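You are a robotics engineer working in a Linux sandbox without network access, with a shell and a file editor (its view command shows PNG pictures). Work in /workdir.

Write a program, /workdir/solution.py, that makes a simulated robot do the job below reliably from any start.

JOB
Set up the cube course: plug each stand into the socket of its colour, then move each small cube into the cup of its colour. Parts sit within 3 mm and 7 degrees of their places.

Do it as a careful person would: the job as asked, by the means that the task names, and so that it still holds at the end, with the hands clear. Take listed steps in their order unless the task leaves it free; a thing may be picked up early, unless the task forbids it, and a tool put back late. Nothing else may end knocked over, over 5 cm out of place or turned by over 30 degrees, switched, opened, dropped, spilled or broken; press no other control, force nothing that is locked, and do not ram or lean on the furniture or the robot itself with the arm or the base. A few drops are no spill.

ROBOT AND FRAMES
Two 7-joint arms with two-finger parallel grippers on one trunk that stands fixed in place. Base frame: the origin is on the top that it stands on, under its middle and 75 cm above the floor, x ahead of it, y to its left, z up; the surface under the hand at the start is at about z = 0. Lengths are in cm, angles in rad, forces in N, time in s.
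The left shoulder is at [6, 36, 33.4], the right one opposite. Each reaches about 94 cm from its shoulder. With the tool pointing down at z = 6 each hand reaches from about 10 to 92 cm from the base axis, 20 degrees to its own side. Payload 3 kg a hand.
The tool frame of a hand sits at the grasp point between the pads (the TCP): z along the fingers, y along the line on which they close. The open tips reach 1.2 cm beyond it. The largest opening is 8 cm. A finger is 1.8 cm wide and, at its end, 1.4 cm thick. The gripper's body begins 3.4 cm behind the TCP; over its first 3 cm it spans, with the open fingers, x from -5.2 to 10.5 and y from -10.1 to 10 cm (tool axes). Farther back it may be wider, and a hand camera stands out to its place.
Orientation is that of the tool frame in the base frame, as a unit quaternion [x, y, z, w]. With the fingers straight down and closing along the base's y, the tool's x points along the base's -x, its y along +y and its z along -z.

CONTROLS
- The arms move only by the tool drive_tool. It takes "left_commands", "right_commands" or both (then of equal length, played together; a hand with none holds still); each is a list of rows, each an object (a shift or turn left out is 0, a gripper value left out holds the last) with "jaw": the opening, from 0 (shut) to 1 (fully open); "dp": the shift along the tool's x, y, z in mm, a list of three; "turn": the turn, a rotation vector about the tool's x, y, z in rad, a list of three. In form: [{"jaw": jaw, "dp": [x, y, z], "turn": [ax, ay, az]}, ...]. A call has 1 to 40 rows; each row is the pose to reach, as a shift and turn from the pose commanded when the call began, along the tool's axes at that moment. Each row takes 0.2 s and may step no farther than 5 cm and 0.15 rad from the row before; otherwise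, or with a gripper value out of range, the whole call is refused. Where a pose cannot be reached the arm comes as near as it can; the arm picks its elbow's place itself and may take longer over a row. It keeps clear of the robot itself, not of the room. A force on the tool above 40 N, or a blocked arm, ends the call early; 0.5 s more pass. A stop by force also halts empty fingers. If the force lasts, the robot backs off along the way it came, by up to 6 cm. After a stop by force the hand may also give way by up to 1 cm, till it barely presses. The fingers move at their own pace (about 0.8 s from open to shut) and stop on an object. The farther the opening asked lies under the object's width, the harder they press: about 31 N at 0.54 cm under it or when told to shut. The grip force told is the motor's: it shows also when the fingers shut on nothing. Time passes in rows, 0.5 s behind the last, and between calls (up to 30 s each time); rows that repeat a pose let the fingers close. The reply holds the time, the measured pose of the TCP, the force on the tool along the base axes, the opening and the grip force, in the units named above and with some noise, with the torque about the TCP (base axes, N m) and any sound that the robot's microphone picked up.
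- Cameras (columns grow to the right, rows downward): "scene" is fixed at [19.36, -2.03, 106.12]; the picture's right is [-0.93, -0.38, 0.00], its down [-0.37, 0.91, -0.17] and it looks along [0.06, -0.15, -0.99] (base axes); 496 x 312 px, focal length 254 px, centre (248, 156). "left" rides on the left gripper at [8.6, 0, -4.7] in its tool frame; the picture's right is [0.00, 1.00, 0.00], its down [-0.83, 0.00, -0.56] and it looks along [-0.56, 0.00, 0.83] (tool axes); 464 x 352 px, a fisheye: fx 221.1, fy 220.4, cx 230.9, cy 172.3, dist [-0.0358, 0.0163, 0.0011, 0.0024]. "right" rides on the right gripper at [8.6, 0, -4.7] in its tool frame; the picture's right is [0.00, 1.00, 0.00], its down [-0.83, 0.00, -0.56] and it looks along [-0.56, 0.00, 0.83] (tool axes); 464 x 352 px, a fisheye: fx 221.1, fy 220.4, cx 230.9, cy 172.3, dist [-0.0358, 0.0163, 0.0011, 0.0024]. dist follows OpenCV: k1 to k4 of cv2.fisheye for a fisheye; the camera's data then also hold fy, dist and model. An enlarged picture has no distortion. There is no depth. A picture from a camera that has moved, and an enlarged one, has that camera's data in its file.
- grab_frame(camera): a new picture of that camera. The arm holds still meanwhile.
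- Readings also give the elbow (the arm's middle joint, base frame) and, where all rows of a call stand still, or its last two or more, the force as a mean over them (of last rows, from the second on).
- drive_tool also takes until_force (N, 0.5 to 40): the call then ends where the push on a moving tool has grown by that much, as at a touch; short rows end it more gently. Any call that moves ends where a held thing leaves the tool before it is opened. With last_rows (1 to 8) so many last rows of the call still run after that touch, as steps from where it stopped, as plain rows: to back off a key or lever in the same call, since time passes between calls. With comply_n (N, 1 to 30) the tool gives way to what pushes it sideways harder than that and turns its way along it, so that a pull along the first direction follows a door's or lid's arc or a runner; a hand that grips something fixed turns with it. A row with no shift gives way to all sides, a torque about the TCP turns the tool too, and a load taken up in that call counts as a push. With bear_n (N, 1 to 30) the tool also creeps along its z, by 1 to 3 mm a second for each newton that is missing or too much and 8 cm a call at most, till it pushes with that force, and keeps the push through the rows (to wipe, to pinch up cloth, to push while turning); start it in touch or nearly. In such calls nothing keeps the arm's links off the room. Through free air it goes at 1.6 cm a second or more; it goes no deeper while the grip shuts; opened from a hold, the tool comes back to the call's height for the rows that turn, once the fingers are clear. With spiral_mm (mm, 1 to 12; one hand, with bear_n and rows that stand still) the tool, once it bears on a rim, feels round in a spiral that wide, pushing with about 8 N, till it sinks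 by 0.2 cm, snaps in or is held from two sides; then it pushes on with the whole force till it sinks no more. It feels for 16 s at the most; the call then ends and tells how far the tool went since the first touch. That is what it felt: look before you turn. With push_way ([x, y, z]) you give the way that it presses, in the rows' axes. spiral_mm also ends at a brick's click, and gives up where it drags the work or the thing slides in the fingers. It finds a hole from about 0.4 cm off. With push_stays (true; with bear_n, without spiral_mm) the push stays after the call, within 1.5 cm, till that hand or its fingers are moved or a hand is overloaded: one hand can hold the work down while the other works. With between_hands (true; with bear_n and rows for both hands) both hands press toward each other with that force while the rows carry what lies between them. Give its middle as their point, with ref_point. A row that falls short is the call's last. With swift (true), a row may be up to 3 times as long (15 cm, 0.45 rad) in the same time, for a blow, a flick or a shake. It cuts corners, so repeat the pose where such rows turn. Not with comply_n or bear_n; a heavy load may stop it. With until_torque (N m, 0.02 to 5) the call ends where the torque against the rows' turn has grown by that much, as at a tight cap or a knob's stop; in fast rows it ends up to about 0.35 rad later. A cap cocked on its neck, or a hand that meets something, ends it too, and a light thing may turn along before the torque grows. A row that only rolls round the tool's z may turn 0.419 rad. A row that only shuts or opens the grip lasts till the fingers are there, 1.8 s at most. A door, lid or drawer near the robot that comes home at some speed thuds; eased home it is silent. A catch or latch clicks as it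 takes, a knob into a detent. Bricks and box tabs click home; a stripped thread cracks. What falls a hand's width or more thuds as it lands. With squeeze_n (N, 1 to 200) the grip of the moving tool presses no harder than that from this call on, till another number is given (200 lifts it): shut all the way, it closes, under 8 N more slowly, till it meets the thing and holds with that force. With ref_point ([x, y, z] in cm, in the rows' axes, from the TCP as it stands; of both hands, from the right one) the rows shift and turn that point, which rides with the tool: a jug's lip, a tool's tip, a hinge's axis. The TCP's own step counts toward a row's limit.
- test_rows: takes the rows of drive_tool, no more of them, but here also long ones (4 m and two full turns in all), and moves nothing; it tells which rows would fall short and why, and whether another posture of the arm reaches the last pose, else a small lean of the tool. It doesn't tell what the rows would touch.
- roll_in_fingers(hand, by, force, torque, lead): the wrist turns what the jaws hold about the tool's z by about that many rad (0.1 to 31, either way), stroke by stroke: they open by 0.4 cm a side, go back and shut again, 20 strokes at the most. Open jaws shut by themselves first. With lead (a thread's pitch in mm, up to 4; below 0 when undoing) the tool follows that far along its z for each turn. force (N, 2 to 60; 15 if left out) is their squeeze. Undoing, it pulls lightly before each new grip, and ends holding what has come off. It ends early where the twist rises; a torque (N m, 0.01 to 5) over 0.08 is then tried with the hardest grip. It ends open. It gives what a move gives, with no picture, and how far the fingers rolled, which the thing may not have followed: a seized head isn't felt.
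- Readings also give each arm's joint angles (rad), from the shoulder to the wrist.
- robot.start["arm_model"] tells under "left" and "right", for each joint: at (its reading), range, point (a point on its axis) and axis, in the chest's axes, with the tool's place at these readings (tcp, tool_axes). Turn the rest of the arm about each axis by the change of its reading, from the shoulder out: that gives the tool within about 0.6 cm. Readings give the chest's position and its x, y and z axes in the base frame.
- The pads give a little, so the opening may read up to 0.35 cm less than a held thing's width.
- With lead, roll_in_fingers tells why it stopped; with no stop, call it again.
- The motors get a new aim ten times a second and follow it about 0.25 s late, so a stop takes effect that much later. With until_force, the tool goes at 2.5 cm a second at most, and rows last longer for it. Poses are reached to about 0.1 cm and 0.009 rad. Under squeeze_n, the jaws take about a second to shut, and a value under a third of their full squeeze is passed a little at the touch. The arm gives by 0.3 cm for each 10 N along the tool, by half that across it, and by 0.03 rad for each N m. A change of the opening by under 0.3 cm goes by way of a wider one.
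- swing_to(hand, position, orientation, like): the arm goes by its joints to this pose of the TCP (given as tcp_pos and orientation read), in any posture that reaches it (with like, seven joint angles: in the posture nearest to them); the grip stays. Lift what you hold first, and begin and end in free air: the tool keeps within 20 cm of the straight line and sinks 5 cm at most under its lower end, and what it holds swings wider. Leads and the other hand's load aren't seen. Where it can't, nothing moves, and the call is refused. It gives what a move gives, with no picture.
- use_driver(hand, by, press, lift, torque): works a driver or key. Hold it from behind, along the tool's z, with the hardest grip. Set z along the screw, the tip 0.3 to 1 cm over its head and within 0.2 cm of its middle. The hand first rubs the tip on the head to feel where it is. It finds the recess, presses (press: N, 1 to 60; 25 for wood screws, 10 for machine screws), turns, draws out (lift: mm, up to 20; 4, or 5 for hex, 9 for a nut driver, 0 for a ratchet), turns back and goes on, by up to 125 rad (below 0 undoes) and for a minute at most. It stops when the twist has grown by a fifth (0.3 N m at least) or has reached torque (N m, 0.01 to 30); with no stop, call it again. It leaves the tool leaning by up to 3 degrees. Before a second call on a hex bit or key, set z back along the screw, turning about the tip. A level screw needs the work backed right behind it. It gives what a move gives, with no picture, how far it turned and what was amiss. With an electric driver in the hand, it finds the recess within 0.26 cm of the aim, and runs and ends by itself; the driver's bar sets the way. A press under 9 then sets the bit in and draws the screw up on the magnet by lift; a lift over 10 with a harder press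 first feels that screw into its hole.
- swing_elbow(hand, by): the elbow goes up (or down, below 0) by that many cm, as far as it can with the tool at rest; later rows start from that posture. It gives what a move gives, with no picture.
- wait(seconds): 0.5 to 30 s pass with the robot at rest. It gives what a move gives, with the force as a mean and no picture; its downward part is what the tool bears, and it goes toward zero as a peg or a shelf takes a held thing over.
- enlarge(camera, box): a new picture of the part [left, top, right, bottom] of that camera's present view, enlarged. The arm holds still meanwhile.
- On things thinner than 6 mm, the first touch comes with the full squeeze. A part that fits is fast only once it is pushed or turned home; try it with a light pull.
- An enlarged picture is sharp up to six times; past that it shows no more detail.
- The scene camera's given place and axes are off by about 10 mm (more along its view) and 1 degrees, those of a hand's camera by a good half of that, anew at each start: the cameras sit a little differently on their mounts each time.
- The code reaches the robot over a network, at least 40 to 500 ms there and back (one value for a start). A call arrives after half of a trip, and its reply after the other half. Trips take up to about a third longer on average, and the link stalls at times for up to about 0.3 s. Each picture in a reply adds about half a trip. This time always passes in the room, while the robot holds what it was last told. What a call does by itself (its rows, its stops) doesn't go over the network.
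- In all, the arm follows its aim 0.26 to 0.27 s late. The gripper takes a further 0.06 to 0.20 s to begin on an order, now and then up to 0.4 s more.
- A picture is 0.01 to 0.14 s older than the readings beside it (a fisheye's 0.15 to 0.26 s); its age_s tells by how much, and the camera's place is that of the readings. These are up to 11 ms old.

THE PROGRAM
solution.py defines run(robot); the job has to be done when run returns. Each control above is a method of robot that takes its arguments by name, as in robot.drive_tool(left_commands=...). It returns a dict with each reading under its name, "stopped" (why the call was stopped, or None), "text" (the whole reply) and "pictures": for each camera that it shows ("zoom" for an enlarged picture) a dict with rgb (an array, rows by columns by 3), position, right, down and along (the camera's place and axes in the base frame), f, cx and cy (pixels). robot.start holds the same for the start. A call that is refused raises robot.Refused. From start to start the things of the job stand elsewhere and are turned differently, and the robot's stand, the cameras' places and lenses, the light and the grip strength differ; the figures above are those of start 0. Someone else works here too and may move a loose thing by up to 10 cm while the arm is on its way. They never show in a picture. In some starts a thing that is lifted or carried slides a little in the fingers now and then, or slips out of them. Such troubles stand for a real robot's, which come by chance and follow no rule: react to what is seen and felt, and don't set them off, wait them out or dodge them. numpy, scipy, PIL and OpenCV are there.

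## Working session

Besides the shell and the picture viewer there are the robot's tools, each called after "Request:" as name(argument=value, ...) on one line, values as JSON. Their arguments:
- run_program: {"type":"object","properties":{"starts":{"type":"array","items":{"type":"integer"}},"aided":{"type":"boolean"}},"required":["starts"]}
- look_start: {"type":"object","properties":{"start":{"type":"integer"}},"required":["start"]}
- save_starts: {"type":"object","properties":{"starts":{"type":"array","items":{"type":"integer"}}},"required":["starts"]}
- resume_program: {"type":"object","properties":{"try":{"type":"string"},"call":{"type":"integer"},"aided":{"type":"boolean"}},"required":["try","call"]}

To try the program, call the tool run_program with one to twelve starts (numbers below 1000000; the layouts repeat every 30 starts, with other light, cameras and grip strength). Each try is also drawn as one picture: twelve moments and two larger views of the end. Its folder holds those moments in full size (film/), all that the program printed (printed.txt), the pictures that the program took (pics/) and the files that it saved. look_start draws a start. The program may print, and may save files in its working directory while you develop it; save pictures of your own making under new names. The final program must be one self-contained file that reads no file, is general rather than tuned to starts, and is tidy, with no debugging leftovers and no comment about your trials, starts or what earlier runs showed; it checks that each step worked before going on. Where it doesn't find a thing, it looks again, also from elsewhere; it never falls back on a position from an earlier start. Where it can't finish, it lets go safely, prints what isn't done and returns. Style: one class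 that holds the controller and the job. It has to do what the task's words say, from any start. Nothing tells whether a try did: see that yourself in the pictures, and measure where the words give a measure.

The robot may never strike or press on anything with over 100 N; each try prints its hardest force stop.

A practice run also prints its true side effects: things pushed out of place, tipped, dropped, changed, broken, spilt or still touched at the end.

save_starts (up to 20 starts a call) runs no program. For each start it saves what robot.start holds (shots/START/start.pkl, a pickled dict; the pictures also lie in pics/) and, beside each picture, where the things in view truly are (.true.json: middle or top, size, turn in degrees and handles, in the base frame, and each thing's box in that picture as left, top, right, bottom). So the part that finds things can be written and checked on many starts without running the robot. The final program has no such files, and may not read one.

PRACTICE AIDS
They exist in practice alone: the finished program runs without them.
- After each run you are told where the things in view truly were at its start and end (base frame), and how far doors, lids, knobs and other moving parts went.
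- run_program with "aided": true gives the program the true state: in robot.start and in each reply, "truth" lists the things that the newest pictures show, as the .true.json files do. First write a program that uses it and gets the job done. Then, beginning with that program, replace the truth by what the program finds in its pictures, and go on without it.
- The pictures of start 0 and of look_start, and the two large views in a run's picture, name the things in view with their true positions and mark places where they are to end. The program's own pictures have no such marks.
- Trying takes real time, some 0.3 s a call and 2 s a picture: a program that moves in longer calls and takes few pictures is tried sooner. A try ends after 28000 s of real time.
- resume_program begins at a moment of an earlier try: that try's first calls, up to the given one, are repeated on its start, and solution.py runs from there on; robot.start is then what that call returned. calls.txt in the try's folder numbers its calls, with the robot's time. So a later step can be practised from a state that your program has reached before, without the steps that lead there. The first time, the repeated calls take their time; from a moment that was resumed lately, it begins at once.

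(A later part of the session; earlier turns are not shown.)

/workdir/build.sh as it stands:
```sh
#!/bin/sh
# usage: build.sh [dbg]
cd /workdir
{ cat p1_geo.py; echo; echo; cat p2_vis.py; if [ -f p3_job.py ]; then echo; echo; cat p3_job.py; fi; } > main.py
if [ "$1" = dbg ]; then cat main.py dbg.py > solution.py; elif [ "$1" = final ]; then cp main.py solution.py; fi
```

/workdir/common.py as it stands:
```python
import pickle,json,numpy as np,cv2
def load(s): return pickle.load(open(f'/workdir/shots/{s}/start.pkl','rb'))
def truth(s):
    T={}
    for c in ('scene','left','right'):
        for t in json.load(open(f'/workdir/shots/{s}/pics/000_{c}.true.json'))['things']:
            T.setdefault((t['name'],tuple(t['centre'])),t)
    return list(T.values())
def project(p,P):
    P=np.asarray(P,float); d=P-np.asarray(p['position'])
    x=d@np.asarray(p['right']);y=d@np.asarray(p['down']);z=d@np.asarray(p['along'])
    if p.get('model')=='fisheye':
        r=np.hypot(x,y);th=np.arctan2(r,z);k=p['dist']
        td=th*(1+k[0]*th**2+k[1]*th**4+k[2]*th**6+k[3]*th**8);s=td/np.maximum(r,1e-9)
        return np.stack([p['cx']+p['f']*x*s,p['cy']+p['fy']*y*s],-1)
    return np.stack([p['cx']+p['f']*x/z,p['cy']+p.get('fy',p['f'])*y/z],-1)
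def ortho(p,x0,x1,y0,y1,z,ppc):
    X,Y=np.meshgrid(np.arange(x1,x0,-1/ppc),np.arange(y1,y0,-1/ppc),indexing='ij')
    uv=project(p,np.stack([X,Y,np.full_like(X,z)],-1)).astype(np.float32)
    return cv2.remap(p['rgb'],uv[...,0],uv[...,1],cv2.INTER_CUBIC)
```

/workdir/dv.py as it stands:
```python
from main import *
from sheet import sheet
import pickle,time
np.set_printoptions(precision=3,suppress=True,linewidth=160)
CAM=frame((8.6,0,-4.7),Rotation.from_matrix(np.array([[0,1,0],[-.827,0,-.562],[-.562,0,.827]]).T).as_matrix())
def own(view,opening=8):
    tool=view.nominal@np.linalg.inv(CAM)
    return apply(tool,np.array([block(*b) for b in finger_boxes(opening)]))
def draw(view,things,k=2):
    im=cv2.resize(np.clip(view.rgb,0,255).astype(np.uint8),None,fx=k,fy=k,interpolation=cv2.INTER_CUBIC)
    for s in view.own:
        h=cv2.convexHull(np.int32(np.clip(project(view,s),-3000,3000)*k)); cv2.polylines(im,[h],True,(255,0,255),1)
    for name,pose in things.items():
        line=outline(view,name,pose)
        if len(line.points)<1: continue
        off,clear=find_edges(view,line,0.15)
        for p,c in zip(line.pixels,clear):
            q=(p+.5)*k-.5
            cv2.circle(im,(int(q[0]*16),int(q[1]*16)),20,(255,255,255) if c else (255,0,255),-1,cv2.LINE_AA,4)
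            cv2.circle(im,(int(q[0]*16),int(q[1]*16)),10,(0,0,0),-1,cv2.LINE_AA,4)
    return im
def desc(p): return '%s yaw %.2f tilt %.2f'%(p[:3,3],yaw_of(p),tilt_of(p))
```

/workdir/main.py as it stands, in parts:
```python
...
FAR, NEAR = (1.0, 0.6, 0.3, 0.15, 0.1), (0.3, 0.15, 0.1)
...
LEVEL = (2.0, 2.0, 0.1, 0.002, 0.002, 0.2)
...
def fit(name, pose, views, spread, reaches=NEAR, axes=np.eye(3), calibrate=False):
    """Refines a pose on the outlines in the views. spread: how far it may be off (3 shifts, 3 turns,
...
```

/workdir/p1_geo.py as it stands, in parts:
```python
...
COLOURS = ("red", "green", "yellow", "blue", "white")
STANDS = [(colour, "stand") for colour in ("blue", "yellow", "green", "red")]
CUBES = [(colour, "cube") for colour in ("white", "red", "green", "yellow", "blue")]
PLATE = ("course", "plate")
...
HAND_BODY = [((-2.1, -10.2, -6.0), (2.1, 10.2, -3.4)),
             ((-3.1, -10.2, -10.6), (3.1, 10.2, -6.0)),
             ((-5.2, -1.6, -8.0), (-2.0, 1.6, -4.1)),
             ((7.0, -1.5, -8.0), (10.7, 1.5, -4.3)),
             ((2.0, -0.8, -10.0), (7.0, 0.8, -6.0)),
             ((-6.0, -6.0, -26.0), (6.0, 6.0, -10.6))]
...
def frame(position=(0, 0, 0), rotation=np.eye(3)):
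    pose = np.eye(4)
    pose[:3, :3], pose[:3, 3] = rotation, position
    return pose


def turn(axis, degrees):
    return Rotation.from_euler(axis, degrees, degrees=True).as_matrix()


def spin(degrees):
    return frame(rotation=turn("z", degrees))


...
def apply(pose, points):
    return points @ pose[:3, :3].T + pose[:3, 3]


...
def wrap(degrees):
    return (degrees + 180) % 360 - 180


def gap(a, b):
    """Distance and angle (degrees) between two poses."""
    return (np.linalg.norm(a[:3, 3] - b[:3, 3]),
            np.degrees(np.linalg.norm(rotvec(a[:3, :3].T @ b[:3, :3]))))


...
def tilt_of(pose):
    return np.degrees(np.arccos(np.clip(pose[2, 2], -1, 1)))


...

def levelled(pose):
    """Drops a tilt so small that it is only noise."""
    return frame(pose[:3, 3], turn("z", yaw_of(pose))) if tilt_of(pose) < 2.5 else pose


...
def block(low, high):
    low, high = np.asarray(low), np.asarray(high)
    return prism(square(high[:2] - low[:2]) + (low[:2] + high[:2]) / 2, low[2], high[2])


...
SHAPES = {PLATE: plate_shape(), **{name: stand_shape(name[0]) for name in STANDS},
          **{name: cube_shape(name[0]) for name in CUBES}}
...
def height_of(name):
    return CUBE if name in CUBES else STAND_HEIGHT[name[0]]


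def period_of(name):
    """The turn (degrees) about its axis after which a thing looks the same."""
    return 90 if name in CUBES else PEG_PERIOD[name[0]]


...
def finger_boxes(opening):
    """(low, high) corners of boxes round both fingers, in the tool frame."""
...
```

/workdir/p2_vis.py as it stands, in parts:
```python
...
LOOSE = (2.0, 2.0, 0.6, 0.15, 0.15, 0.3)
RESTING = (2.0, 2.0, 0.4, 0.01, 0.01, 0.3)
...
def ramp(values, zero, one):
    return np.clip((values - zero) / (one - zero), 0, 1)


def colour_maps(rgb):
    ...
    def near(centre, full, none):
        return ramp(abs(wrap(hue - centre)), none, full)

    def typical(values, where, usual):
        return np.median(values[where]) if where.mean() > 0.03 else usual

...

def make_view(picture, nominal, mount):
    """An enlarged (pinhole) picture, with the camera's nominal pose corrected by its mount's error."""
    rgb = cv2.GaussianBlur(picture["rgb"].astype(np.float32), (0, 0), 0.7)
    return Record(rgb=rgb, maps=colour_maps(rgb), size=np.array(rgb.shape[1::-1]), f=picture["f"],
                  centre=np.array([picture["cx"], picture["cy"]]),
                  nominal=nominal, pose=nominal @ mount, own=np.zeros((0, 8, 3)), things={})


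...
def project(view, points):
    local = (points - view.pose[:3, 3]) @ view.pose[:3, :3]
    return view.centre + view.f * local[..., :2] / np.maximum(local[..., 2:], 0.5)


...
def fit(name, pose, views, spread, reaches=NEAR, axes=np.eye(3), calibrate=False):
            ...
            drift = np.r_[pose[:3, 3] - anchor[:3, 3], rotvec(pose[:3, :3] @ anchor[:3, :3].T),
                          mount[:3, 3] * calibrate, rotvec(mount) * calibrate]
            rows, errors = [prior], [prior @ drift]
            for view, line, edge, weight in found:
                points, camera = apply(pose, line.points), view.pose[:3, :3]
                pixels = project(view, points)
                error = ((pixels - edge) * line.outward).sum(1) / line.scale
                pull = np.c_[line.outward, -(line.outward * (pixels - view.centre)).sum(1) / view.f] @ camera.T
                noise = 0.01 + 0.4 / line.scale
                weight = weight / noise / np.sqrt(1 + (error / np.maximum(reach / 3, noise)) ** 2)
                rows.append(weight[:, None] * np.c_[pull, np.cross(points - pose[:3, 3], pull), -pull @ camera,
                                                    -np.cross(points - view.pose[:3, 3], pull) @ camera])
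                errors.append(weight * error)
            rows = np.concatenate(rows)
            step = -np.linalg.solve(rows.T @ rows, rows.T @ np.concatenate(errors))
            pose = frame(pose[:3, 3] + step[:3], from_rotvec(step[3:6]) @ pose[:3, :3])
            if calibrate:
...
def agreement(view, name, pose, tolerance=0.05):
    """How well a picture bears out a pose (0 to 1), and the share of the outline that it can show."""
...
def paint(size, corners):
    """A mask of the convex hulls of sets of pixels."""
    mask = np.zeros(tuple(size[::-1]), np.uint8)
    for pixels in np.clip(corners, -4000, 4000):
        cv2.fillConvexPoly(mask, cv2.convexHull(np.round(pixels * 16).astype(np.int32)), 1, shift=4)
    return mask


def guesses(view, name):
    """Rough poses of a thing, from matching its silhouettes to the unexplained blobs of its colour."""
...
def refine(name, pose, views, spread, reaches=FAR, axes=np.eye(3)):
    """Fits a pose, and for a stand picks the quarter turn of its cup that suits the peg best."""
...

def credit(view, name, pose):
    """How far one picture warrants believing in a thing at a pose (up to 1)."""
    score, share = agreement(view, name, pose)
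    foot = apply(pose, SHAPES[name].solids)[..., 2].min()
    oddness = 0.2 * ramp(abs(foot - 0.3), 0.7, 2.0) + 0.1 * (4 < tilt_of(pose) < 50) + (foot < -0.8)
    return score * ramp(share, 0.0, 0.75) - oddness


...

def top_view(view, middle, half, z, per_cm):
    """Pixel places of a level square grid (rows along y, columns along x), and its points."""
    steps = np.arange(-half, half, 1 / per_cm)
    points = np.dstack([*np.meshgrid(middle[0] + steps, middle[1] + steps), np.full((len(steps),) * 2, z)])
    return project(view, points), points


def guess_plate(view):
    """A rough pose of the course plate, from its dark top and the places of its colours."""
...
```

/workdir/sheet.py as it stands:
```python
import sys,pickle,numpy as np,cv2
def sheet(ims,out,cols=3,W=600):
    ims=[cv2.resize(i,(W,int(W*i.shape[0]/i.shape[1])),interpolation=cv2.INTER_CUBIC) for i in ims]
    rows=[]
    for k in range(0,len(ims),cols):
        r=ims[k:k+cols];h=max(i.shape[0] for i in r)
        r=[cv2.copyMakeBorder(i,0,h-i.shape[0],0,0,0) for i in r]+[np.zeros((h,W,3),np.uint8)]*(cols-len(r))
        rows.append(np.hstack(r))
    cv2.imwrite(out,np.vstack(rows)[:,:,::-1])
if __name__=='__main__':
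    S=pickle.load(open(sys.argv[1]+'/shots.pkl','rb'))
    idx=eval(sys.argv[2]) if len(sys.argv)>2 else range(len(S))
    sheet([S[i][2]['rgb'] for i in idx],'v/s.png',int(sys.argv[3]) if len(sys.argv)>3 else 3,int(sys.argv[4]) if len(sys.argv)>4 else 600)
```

```bash
cd /workdir && cat > t4.py <<'EOF'
from dv import *
import glob,sys
ims=[]
for d,k in (('runs/010_start6',4),('runs/010_start6',9),('runs/011_start1',9),('runs/011_start24',4)):
    S=pickle.load(open(d+'/shots.pkl','rb')); v=make_view(S[k][2],S[k][3],np.eye(4)); m=v.maps
    col=np.array([[255,0,0],[0,255,0],[255,255,0],[0,80,255],[255,255,255]])
    ims+=[S[k][2]['rgb'],np.clip(m[...,:5]@col,0,255).astype(np.uint8)]
sheet(ims,'v/s.png',4,464)
EOF
python3 t4.py
```

```text
(no output)
```

View /workdir/v/s.png

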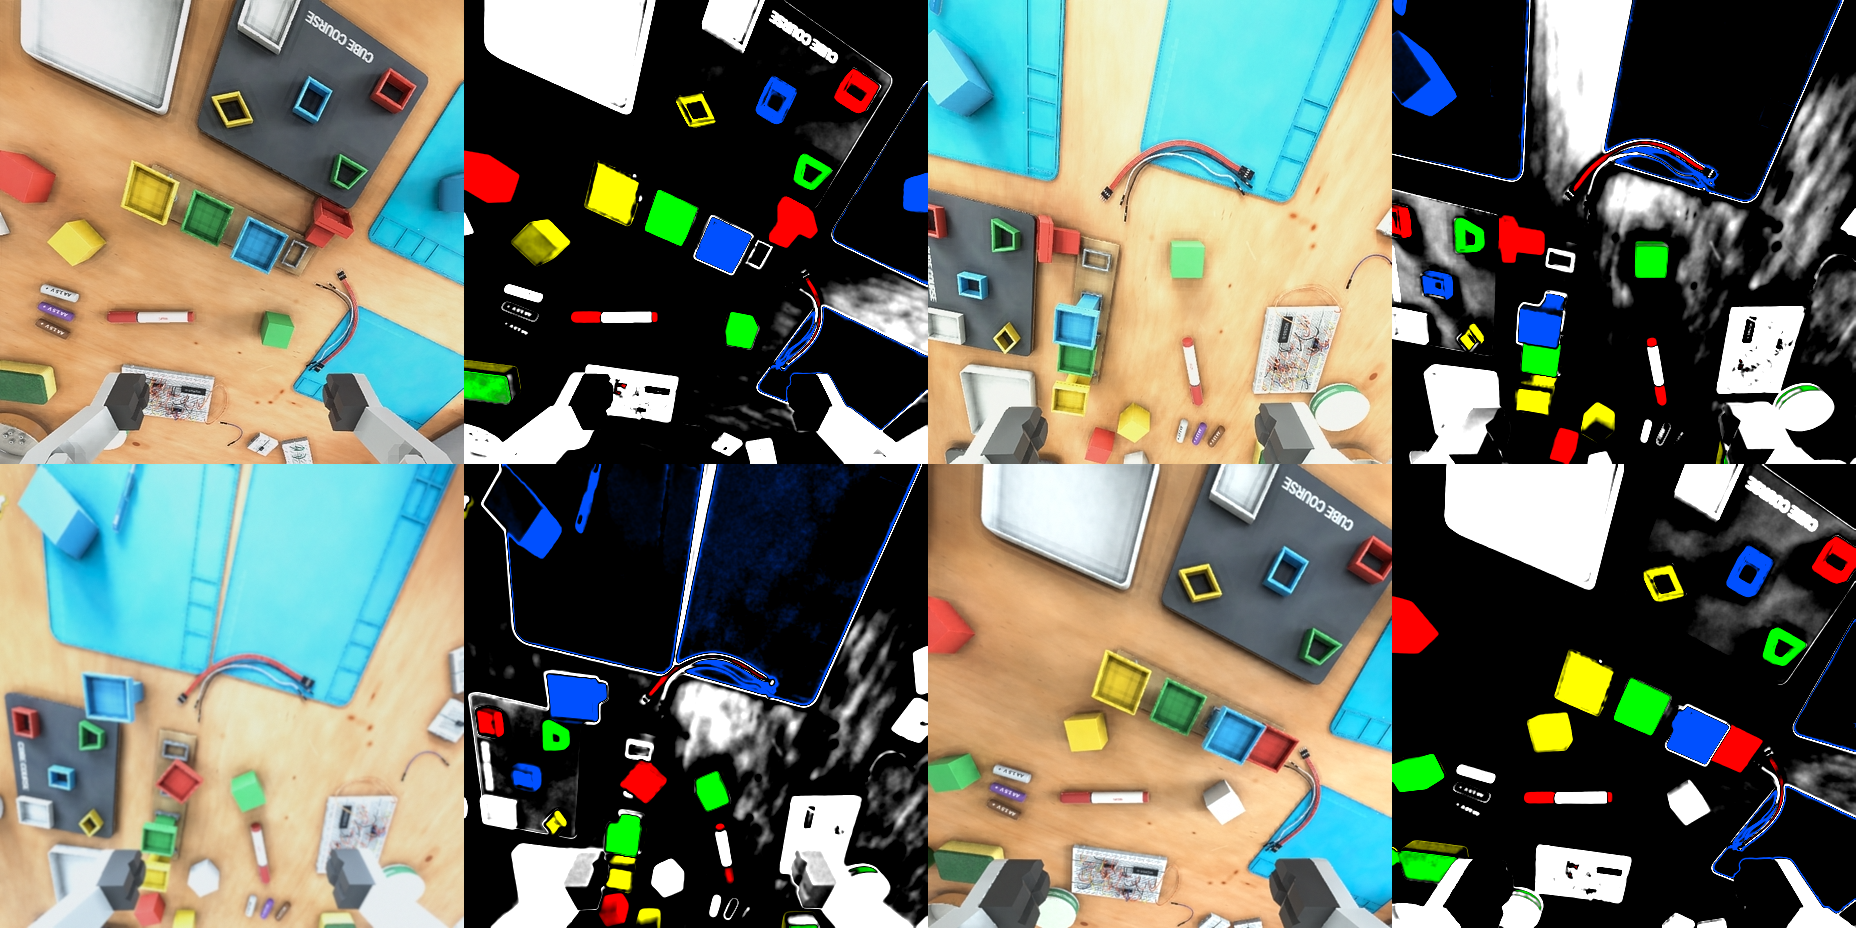

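View /workdir/v/d6.png

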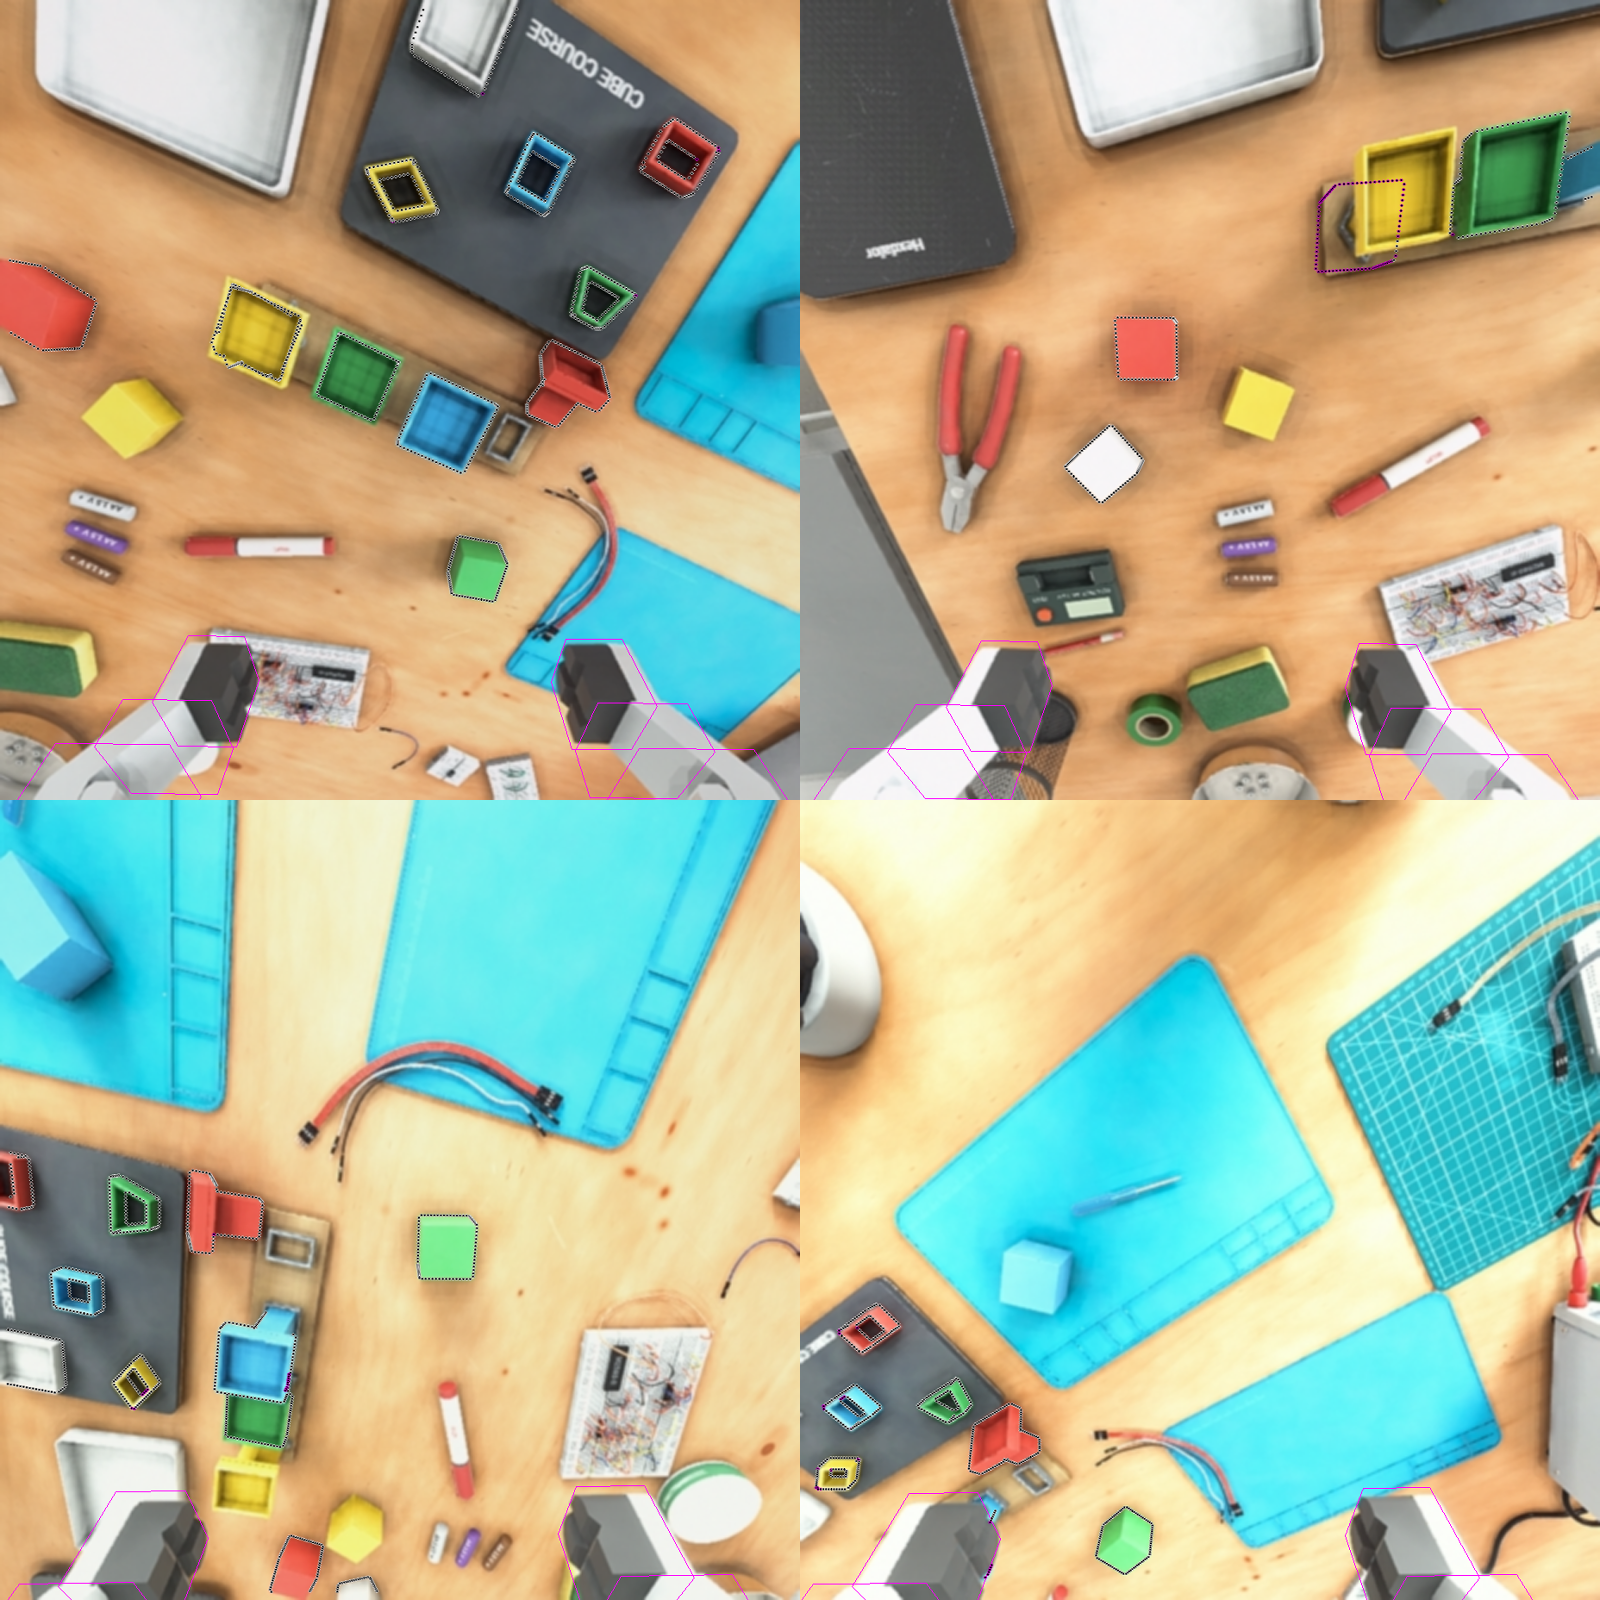

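```bash
cd /workdir && python3 -c "import matplotlib; print(matplotlib.__version__)"; cat > lab.py <<'EOF'
from dv import *
import glob,sys
from common import load,truth
def dataset(d):
    s=int(d.split('start')[1]); S=pickle.load(open(d+'/shots.pkl','rb')); out=[]
    for hand in ('right','left'):
        W=[make_view(pic,nom,np.eye(4)) for tag,h,pic,nom,tool in S if tag=='cal' and h==hand]
        for v in W: v.own=own(v)
        p=levelled(fit(PLATE,guess_plate(W[0]),W,LEVEL,(1.5,1.2)+FAR,calibrate=True))
        m=np.linalg.inv(W[0].nominal)@W[0].pose
        out+=[(tag,h,pic,nom,tool,m,p) for tag,h,pic,nom,tool in S if h==hand]
    return s,out
if __name__=='__main__':
    D=[dataset(d) for d in ['runs/010_start6']+sorted(glob.glob('runs/011*'))]
    pickle.dump(D,open('D.pkl','wb'))
    for t in truth(6)+truth(11):
        if 'mat' in t['name'] or 'holder' in t['name']: print(t)
    for s in (1,6,11): print([(t['name'][:7],t['size'][2],t['yaw'],t['tilt']) for t in truth(s) if 'cube' in t['name']])
EOF
python3 lab.py
```

```text
{'name': 'far silicone mat', 'centre': [52.8, 12.4, 0.2], 'size': [29.6, 20.0, 0.3], 'yaw': -91.0, 'tilt': 0, 'foot_top_z': [0.0, 0.3], 'box': [292, 106, 372, 180]}
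[('small c', 4.0, 135.0, 0), ('cube st', 4.8, 152.0, 0), ('small c', 4.0, 119.0, 0), ('cube st', 8.4, 7.0, 0), ('small b', 4.0, -125.0, 0), ('cube st', 6.0, -178.0, 0), ('small c', 4.0, -51.0, 0), ('cube st', 7.2, 2.0, 0), ('small c', 4.0, 103.0, 0), ('cube tr', 2.0, -86.0, 0)]
[('small c', 4.0, -59.0, 0), ('cube st', 4.8, 91.0, 64), ('small c', 4.0, 80.0, 0), ('cube st', 8.4, -89.0, 0), ('small b', 4.0, -138.0, 0), ('cube st', 6.0, -179.0, 0), ('small c', 4.0, -167.0, 0), ('cube st', 7.2, 1.0, 0), ('small c', 4.0, -28.0, 0)]
[('small c', 4.0, 1.0, 0), ('cube st', 4.8, 80.0, 74), ('small c', 4.0, -160.0, 0), ('cube st', 8.4, -88.0, 0), ('small b', 4.0, -171.0, 0), ('cube st', 6.0, -178.0, 0), ('small c', 4.0, -61.0, 0), ('cube st', 7.2, 2.0, 0), ('small c', 4.0, -163.0, 0)]Traceback (most recent call last):
  File "<string>", line 1, in <module>
    import matplotlib; print(matplotlib.__version__)
    ^^^^^^^^^^^^^^^^^
ModuleNotFoundError: No module named 'matplotlib'
```

```bash
cd /workdir && cat > tr.py <<'EOF'
from dv import *
import json
ORDER=[('white','cube'),('red','stand'),('red','cube'),('blue','stand'),('blue','cube'),('green','stand'),('green','cube'),('yellow','stand'),('yellow','cube')]
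def true_poses(s):
    T=[t for t in json.load(open(f'/workdir/shots/{s%30}/pics/000_scene.true.json'))['things'] if 'cube' in t['name'] and 'tray' not in t['name']]
    assert len(T)==9,(s,len(T))
    P={}
    for n,t in zip(ORDER,T):
        assert abs(t['size'][2]-height_of(n))<.01
        R=turn('z',t['yaw']+90)
        if t['tilt']>20: P[n]=None; P[n,'c']=np.array(t['centre']); continue
        P[n]=frame(t['centre'],R)@frame((0,0,height_of(n)/2))
    return P
EOF
cat > t5.py <<'EOF'
from tr import *
D=pickle.load(open('D.pkl','rb'))
X={c:[] for c in COLOURS+('wood','mat')}
for s,L in D:
    P={n:p for n,p in true_poses(s).items() if n in ORDER and p is not None}
    for tag,h,pic,nom,tool,m,plate in L:
        v=make_view(pic,nom,m); v.own=apply(tool,np.array([block(*b) for b in finger_boxes(8)+HAND_BODY[:1]]))
        masks={n:paint(v.size,project(v,apply(p,SHAPES[n].solids))) for n,p in P.items()}
        hand=cv2.dilate(paint(v.size,project(v,v.own)),np.ones((9,9)))
        alls=sum(cv2.dilate(k,np.ones((5,5))) for k in masks.values())
        for n,k in masks.items():
            k=(cv2.erode(k,np.ones((7,7)))>0)&(alls==1)&(hand==0); px=v.rgb[k]
            if len(px): X[n[0]].append(px[np.random.randint(len(px),size=min(len(px),300))])
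        o=plate[:3,3]-(24,-22.5,0)
        for c,lo,hi in (('mat',(47,2),(58,22)),('wood',(13,-20),(15.5,0)),('wood',(12,-10),(15,-8)),('wood',(55,-18),(64,-4)),('wood',(39.5,2),(41,20)),('wood',(34,-60),(37,-40))):
            k=(paint(v.size,project(v,block(lo+(0,),hi+(.01,))[None]+o))>0)&(alls==0)&(hand==0); px=v.rgb[k]
            if len(px): X[c].append(px[np.random.randint(len(px),size=min(len(px),200))])
X={c:np.concatenate(x) for c,x in X.items()}
pickle.dump(X,open('X.pkl','wb'))
EOF
python3 t5.py; cat > t6.py <<'EOF'
from dv import *
X=pickle.load(open('X.pkl','rb'))
col=dict(red=(255,0,0),green=(0,170,0),yellow=(200,200,0),blue=(0,0,255),white=(120,120,120),wood=(150,70,20),mat=(0,220,220))
def plot(f,xr,yr,names,title):
    im=np.full((600,900,3),255,np.uint8)
    for t in np.linspace(0,1,11):
        cv2.line(im,(int(t*899),0),(int(t*899),600),(230,230,230)); cv2.line(im,(0,int(t*599)),(900,int(t*599)),(230,230,230))
        cv2.putText(im,'%.3g'%(xr[0]+t*(xr[1]-xr[0])),(int(t*860),595),0,.45,(0,0,0)); cv2.putText(im,'%.3g'%(yr[1]-t*(yr[1]-yr[0])),(2,int(t*570)+12),0,.45,(0,0,0))
    for c in names:
        hsv=cv2.cvtColor(X[c][None]/255,cv2.COLOR_RGB2HSV)[0]; x,y=f(X[c],*hsv.T)
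        u=np.int32((x-xr[0])/(xr[1]-xr[0])*899); w=np.int32((yr[1]-y)/(yr[1]-yr[0])*599); k=(u>=0)&(u<900)&(w>=0)&(w<600)
        im[w[k],u[k]]=col[c]
    cv2.putText(im,title,(300,20),0,.6,(0,0,0)); return im
sheet([plot(lambda r,h,s,v:(wrap(h),s),(-20,80),(0,1),['wood','yellow','red','white'],'hue/sat'),
plot(lambda r,h,s,v:(h,s),(170,220),(0,1),['mat','blue','white'],'hue/sat'),
plot(lambda r,h,s,v:(v,s),(0,1),(0,1),['wood','white','green'],'val/sat'),
plot(lambda r,h,s,v:(r[:,1],r[:,0]),(0,255),(0,200),['mat','blue'],'G/R')],'v/s.png',2,900)
EOF
python3 t6.py
```

```text
(no output)
```

View /workdir/v/s.png

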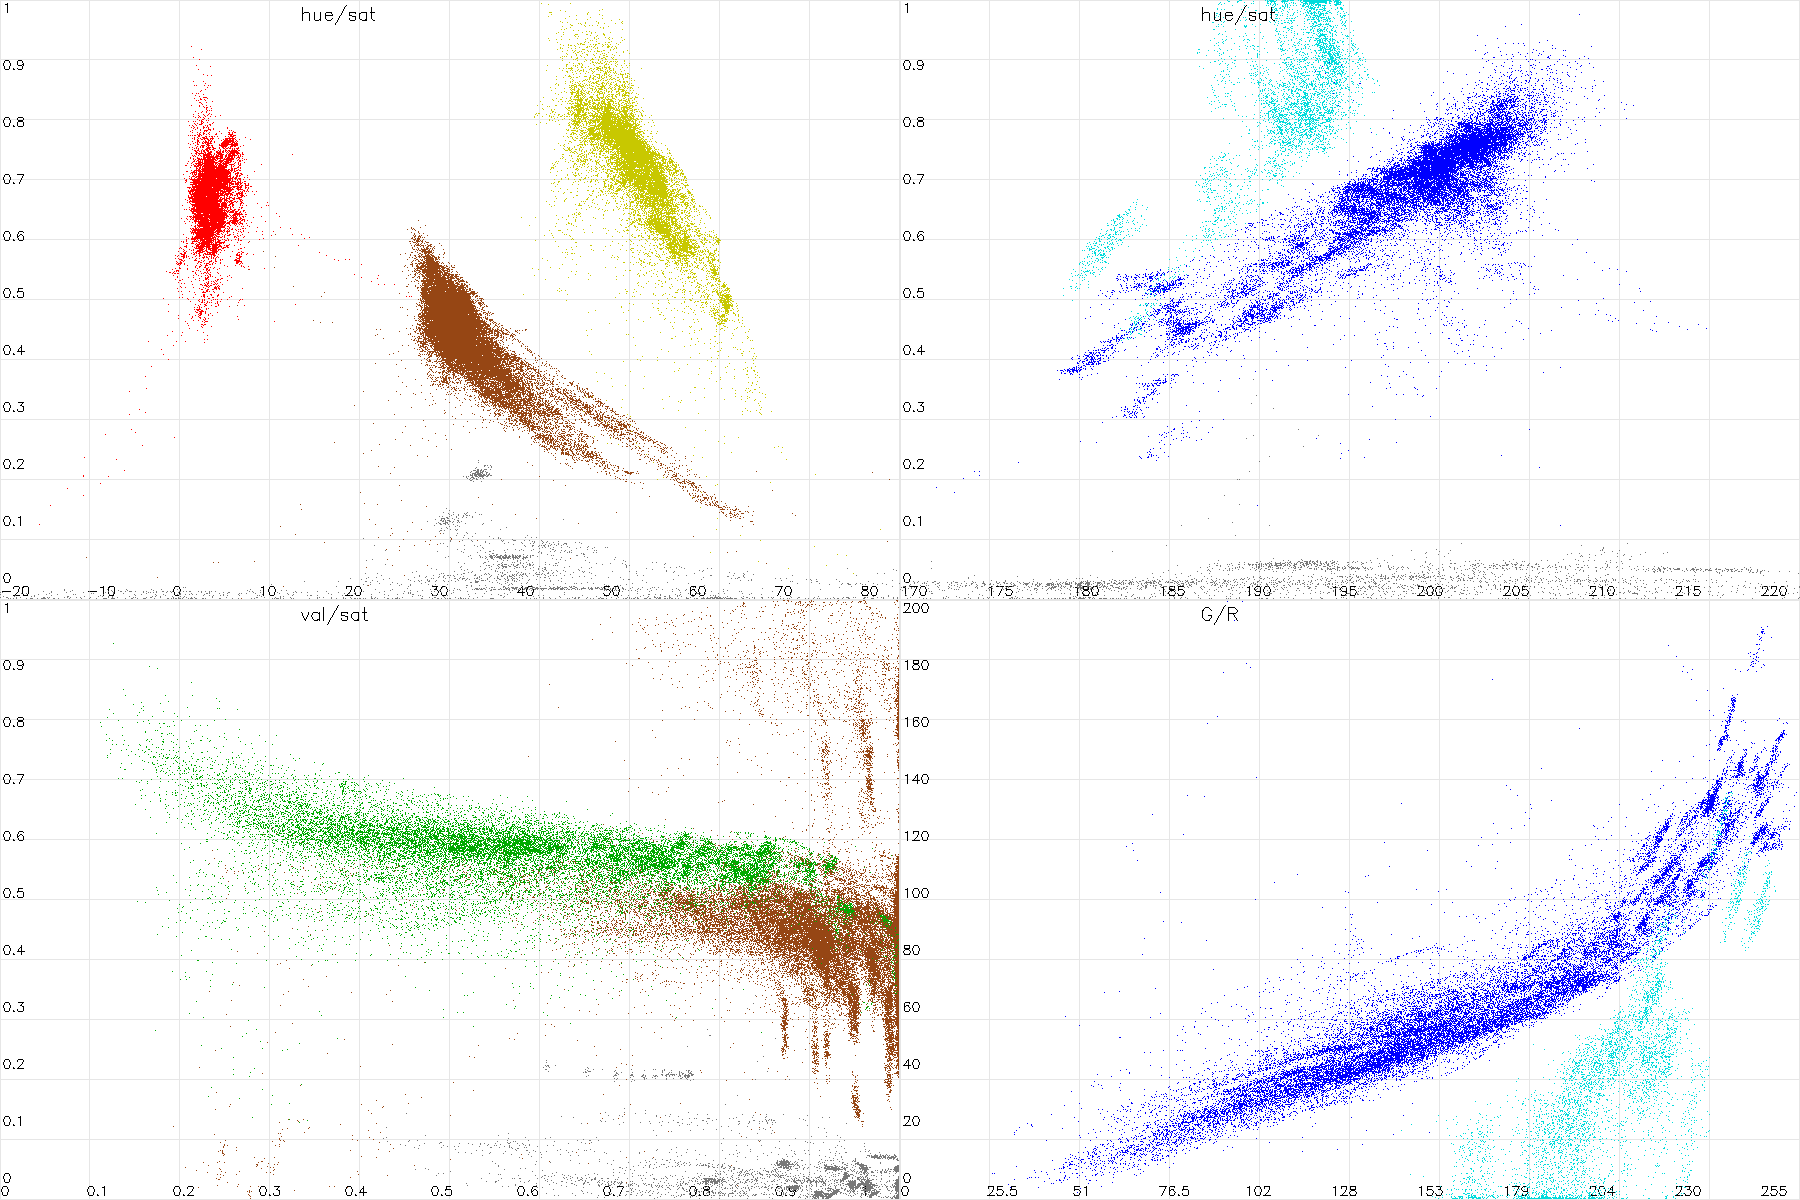

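```bash
cd /workdir && python3 - <<'EOF'
v=open('p2_vis.py').read()
old=v[v.index('    def typical('):v.index('def make_view(')]
new='''    # Bright light bleaches a colour and shifts its hue; these two measures stay about the same.
    yellowness, blueness = hue + 60 * saturation, hue - 55 * np.minimum(saturation, 0.8)
    wood = ramp(abs(yellowness - 62), 15, 9) * near(42, 21, 26) * ramp(saturation, 0.14, 0.22)
    bluish = near(198, 21, 28) * np.maximum(ramp(saturation, 0.38, 0.5), ramp(saturation * value, 0.2, 0.3))
    on_mat = (bluish > 0.9) & (blueness < 157)
    mat = min(np.median(blueness[on_mat]), 154) if on_mat.mean() > 0.05 else 147
    lit = ramp(value, 0.08, 0.16)
    return np.dstack([near(2, 9, 16) * ramp(saturation, 0.33, 0.45) * lit,
                      near(128, 27, 45) * ramp(saturation, 0.25, 0.37) * lit,
                      near(54, 14, 19) * ramp(yellowness, 72, 80) * ramp(saturation, 0.25, 0.35) * lit,
                      bluish * ramp(blueness - mat, 2.5, 6.5) * lit,
                      ramp(saturation, 0.32, 0.2) * ramp(value, 0.45, 0.58) * (1 - wood),
                      ramp(saturation, 0.45, 0.33) * ramp(value, 0.66, 0.54),
                      np.maximum(wood, bluish)]).astype(np.float32)


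'''
v=v.replace(old,new)
old=v[v.index('def credit('):v.index('def top_view(')]
new='''def evidence(name, pose, views):
    """How strongly the views speak for a pose (up to 0.4 each), less a margin for an unlikely one."""
    scores, shares = np.transpose([agreement(view, name, pose) for view in views])
    foot = apply(pose, SHAPES[name].solids)[..., 2].min()
    oddness = 0.1 * (8 < tilt_of(pose) < 50) + 0.15 * (tilt_of(pose) > 110) + ramp(foot, -0.5, -1.5)
    return ramp(shares, 0.1, 0.6) @ np.maximum(scores - 0.6, -0.25) - oddness


def settle(name, pose, views, spread, reaches=FAR):
    """Refines a pose, keeping an upright thing upright unless it then fits badly."""
    if 8 < tilt_of(pose) < 170:
        return refine(name, pose, views, spread[:3] + LOOSE[3:], reaches)
    return refine(name, levelled(pose, 8), views, spread, reaches)


def locate(name, views, hints):
    """The best (evidence, pose) for a thing in the views, beginning with the hinted poses."""
    best = (0.0, None)
    starts = itertools.chain(([views[-1]], hint) for hint in hints)
    starts = itertools.chain(starts, (([view], guess) for view in views[::-1] for guess in guesses(view, name)))
    for (view,), start in starts:
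        pose = settle(name, start, [view], RESTING)
        score, share = agreement(view, name, pose)
        if score > 0.4 or share < 0.3:
            pose = settle(name, pose, views, RESTING)
            for option in (pose, refine(name, pose, views, LOOSE, FAR[1:])):
                best = max(best, (evidence(name, option, views) - 0.1 * (option is not pose), option),
                           key=lambda found: found[0])
        if best[0] > 1.0:
            break
    return best


'''
v=v.replace(old,new)
v=v.replace('noise = 0.01 + 0.4 / line.scale','noise = 0.012 + 0.6 / line.scale')
open('p2_vis.py','w').write(v)
g=open('p1_geo.py').read()
g=g.replace('def levelled(pose):','def levelled(pose, noise=2.5):').replace('tilt_of(pose) < 2.5 else pose','tilt_of(pose) < noise else pose')
open('p1_geo.py','w').write(g)
EOF
./build.sh; python3 t4.py; cat > t3.py <<'EOF'
from tr import *
import sys
D=pickle.load(open('D.pkl','rb'))
def mid(name,pose): return apply(pose,np.array([0,0,-height_of(name)/2]))
for s,L in D:
    P=true_poses(s); V=[]
    for tag,h,pic,nom,tool,m,plate in L:
        if tag=='cal': continue
        v=make_view(pic,nom,m); v.own=apply(tool,np.array([block(*b) for b in finger_boxes(8)+HAND_BODY[:1]])); v.things={PLATE:plate}; V.append(v)
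    t=time.time(); out=[]
    for colour in ('blue','yellow','green','red','white'):
        names=[n for n in STANDS+CUBES if n[0]==colour]
        while names:
            res=[(locate(n,V,[]),n) for n in names]; (e,p),n=max(res,key=lambda r:r[0][0])
            if e<0.45: out.append('MISSING %s %.2f'%(names,e)); break
            for v in V: v.things[n]=p
            names.remove(n)
            if P[n] is None: out.append('%s%s ev%.1f e%.2f t%.0f'%(n[0][0],n[1][0],e,np.linalg.norm(mid(n,p)-P[n,'c']),tilt_of(p)))
            else: out.append('%s%s ev%.1f e%.2f a%.0f'%(n[0][0],n[1][0],e,gap(p,P[n])[0],min(gap(p@spin(a),P[n])[1] for a in range(0,360,period_of(n)))))
    print(s,'%.0fs'%(time.time()-t),'; '.join(out),flush=True)
    sheet([draw(v,v.things) for v in V],'v/d%d.png'%s,3,640)
EOF
python3 t3.py
```

```text
6 83s bs ev0.8 e0.02 a2; bc ev0.6 e0.10 a1; yc ev1.2 e0.15 a1; ys ev0.7 e0.16 a1; gc ev1.3 e0.12 a1; MISSING [('green', 'stand')] 0.29; rc ev1.2 e0.18 a0; rs ev0.8 e0.13 t64; wc ev0.5 e0.13 a2
1 67s bs ev0.6 e0.31 a2; bc ev0.5 e0.21 a1; MISSING [('yellow', 'stand'), ('yellow', 'cube')] 0.27; gc ev1.1 e0.22 a2; MISSING [('green', 'stand')] 0.08; rc ev0.6 e0.56 a1; MISSING [('red', 'stand')] 0.31; wc ev1.2 e0.20 a1
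11 54s bs ev0.6 e0.05 a2; bc ev0.5 e0.10 a2; yc ev0.7 e0.11 a1; ys ev0.6 e0.06 a1; gc ev1.2 e0.13 a1; MISSING [('green', 'stand')] 0.03; rc ev1.2 e0.10 a0; rs ev0.7 e0.13 t74; wc ev1.3 e0.20 a1
13 61s bs ev0.8 e0.10 a0; bc ev0.6 e0.35 a2; yc ev0.5 e0.37 a1; MISSING [('yellow', 'stand')] 0.39; MISSING [('green', 'stand'), ('green', 'cube')] 0.22; rc ev0.8 e0.52 a2; MISSING [('red', 'stand')] 0.41; MISSING [('white', 'cube')] 0.13
18 60s bs ev0.7 e0.05 a2; bc ev0.5 e0.16 a1; yc ev0.5 e0.19 a1; MISSING [('yellow', 'stand')] 0.44; MISSING [('green', 'stand'), ('green', 'cube')] 0.38; rs ev0.5 e0.35 a90; MISSING [('red', 'cube')] 0.32; wc ev0.8 e0.20 a1
20 59s bs ev0.9 e0.02 a1; bc ev0.8 e0.08 a2; yc ev1.1 e0.08 a1; ys ev0.9 e0.13 a0; gc ev1.4 e0.15 a1; MISSING [('green', 'stand')] 0.24; rc ev1.1 e0.17 a0; rs ev0.8 e0.26 t64; wc ev1.4 e0.12 a0
24 71s bs ev0.8 e0.20 a2; MISSING [('blue', 'cube')] 0.11; MISSING [('yellow', 'stand'), ('yellow', 'cube')] 0.00; MISSING [('green', 'stand'), ('green', 'cube')] 0.22; MISSING [('red', 'stand'), ('red', 'cube')] 0.30; wc ev0.5 e0.50 a1
```

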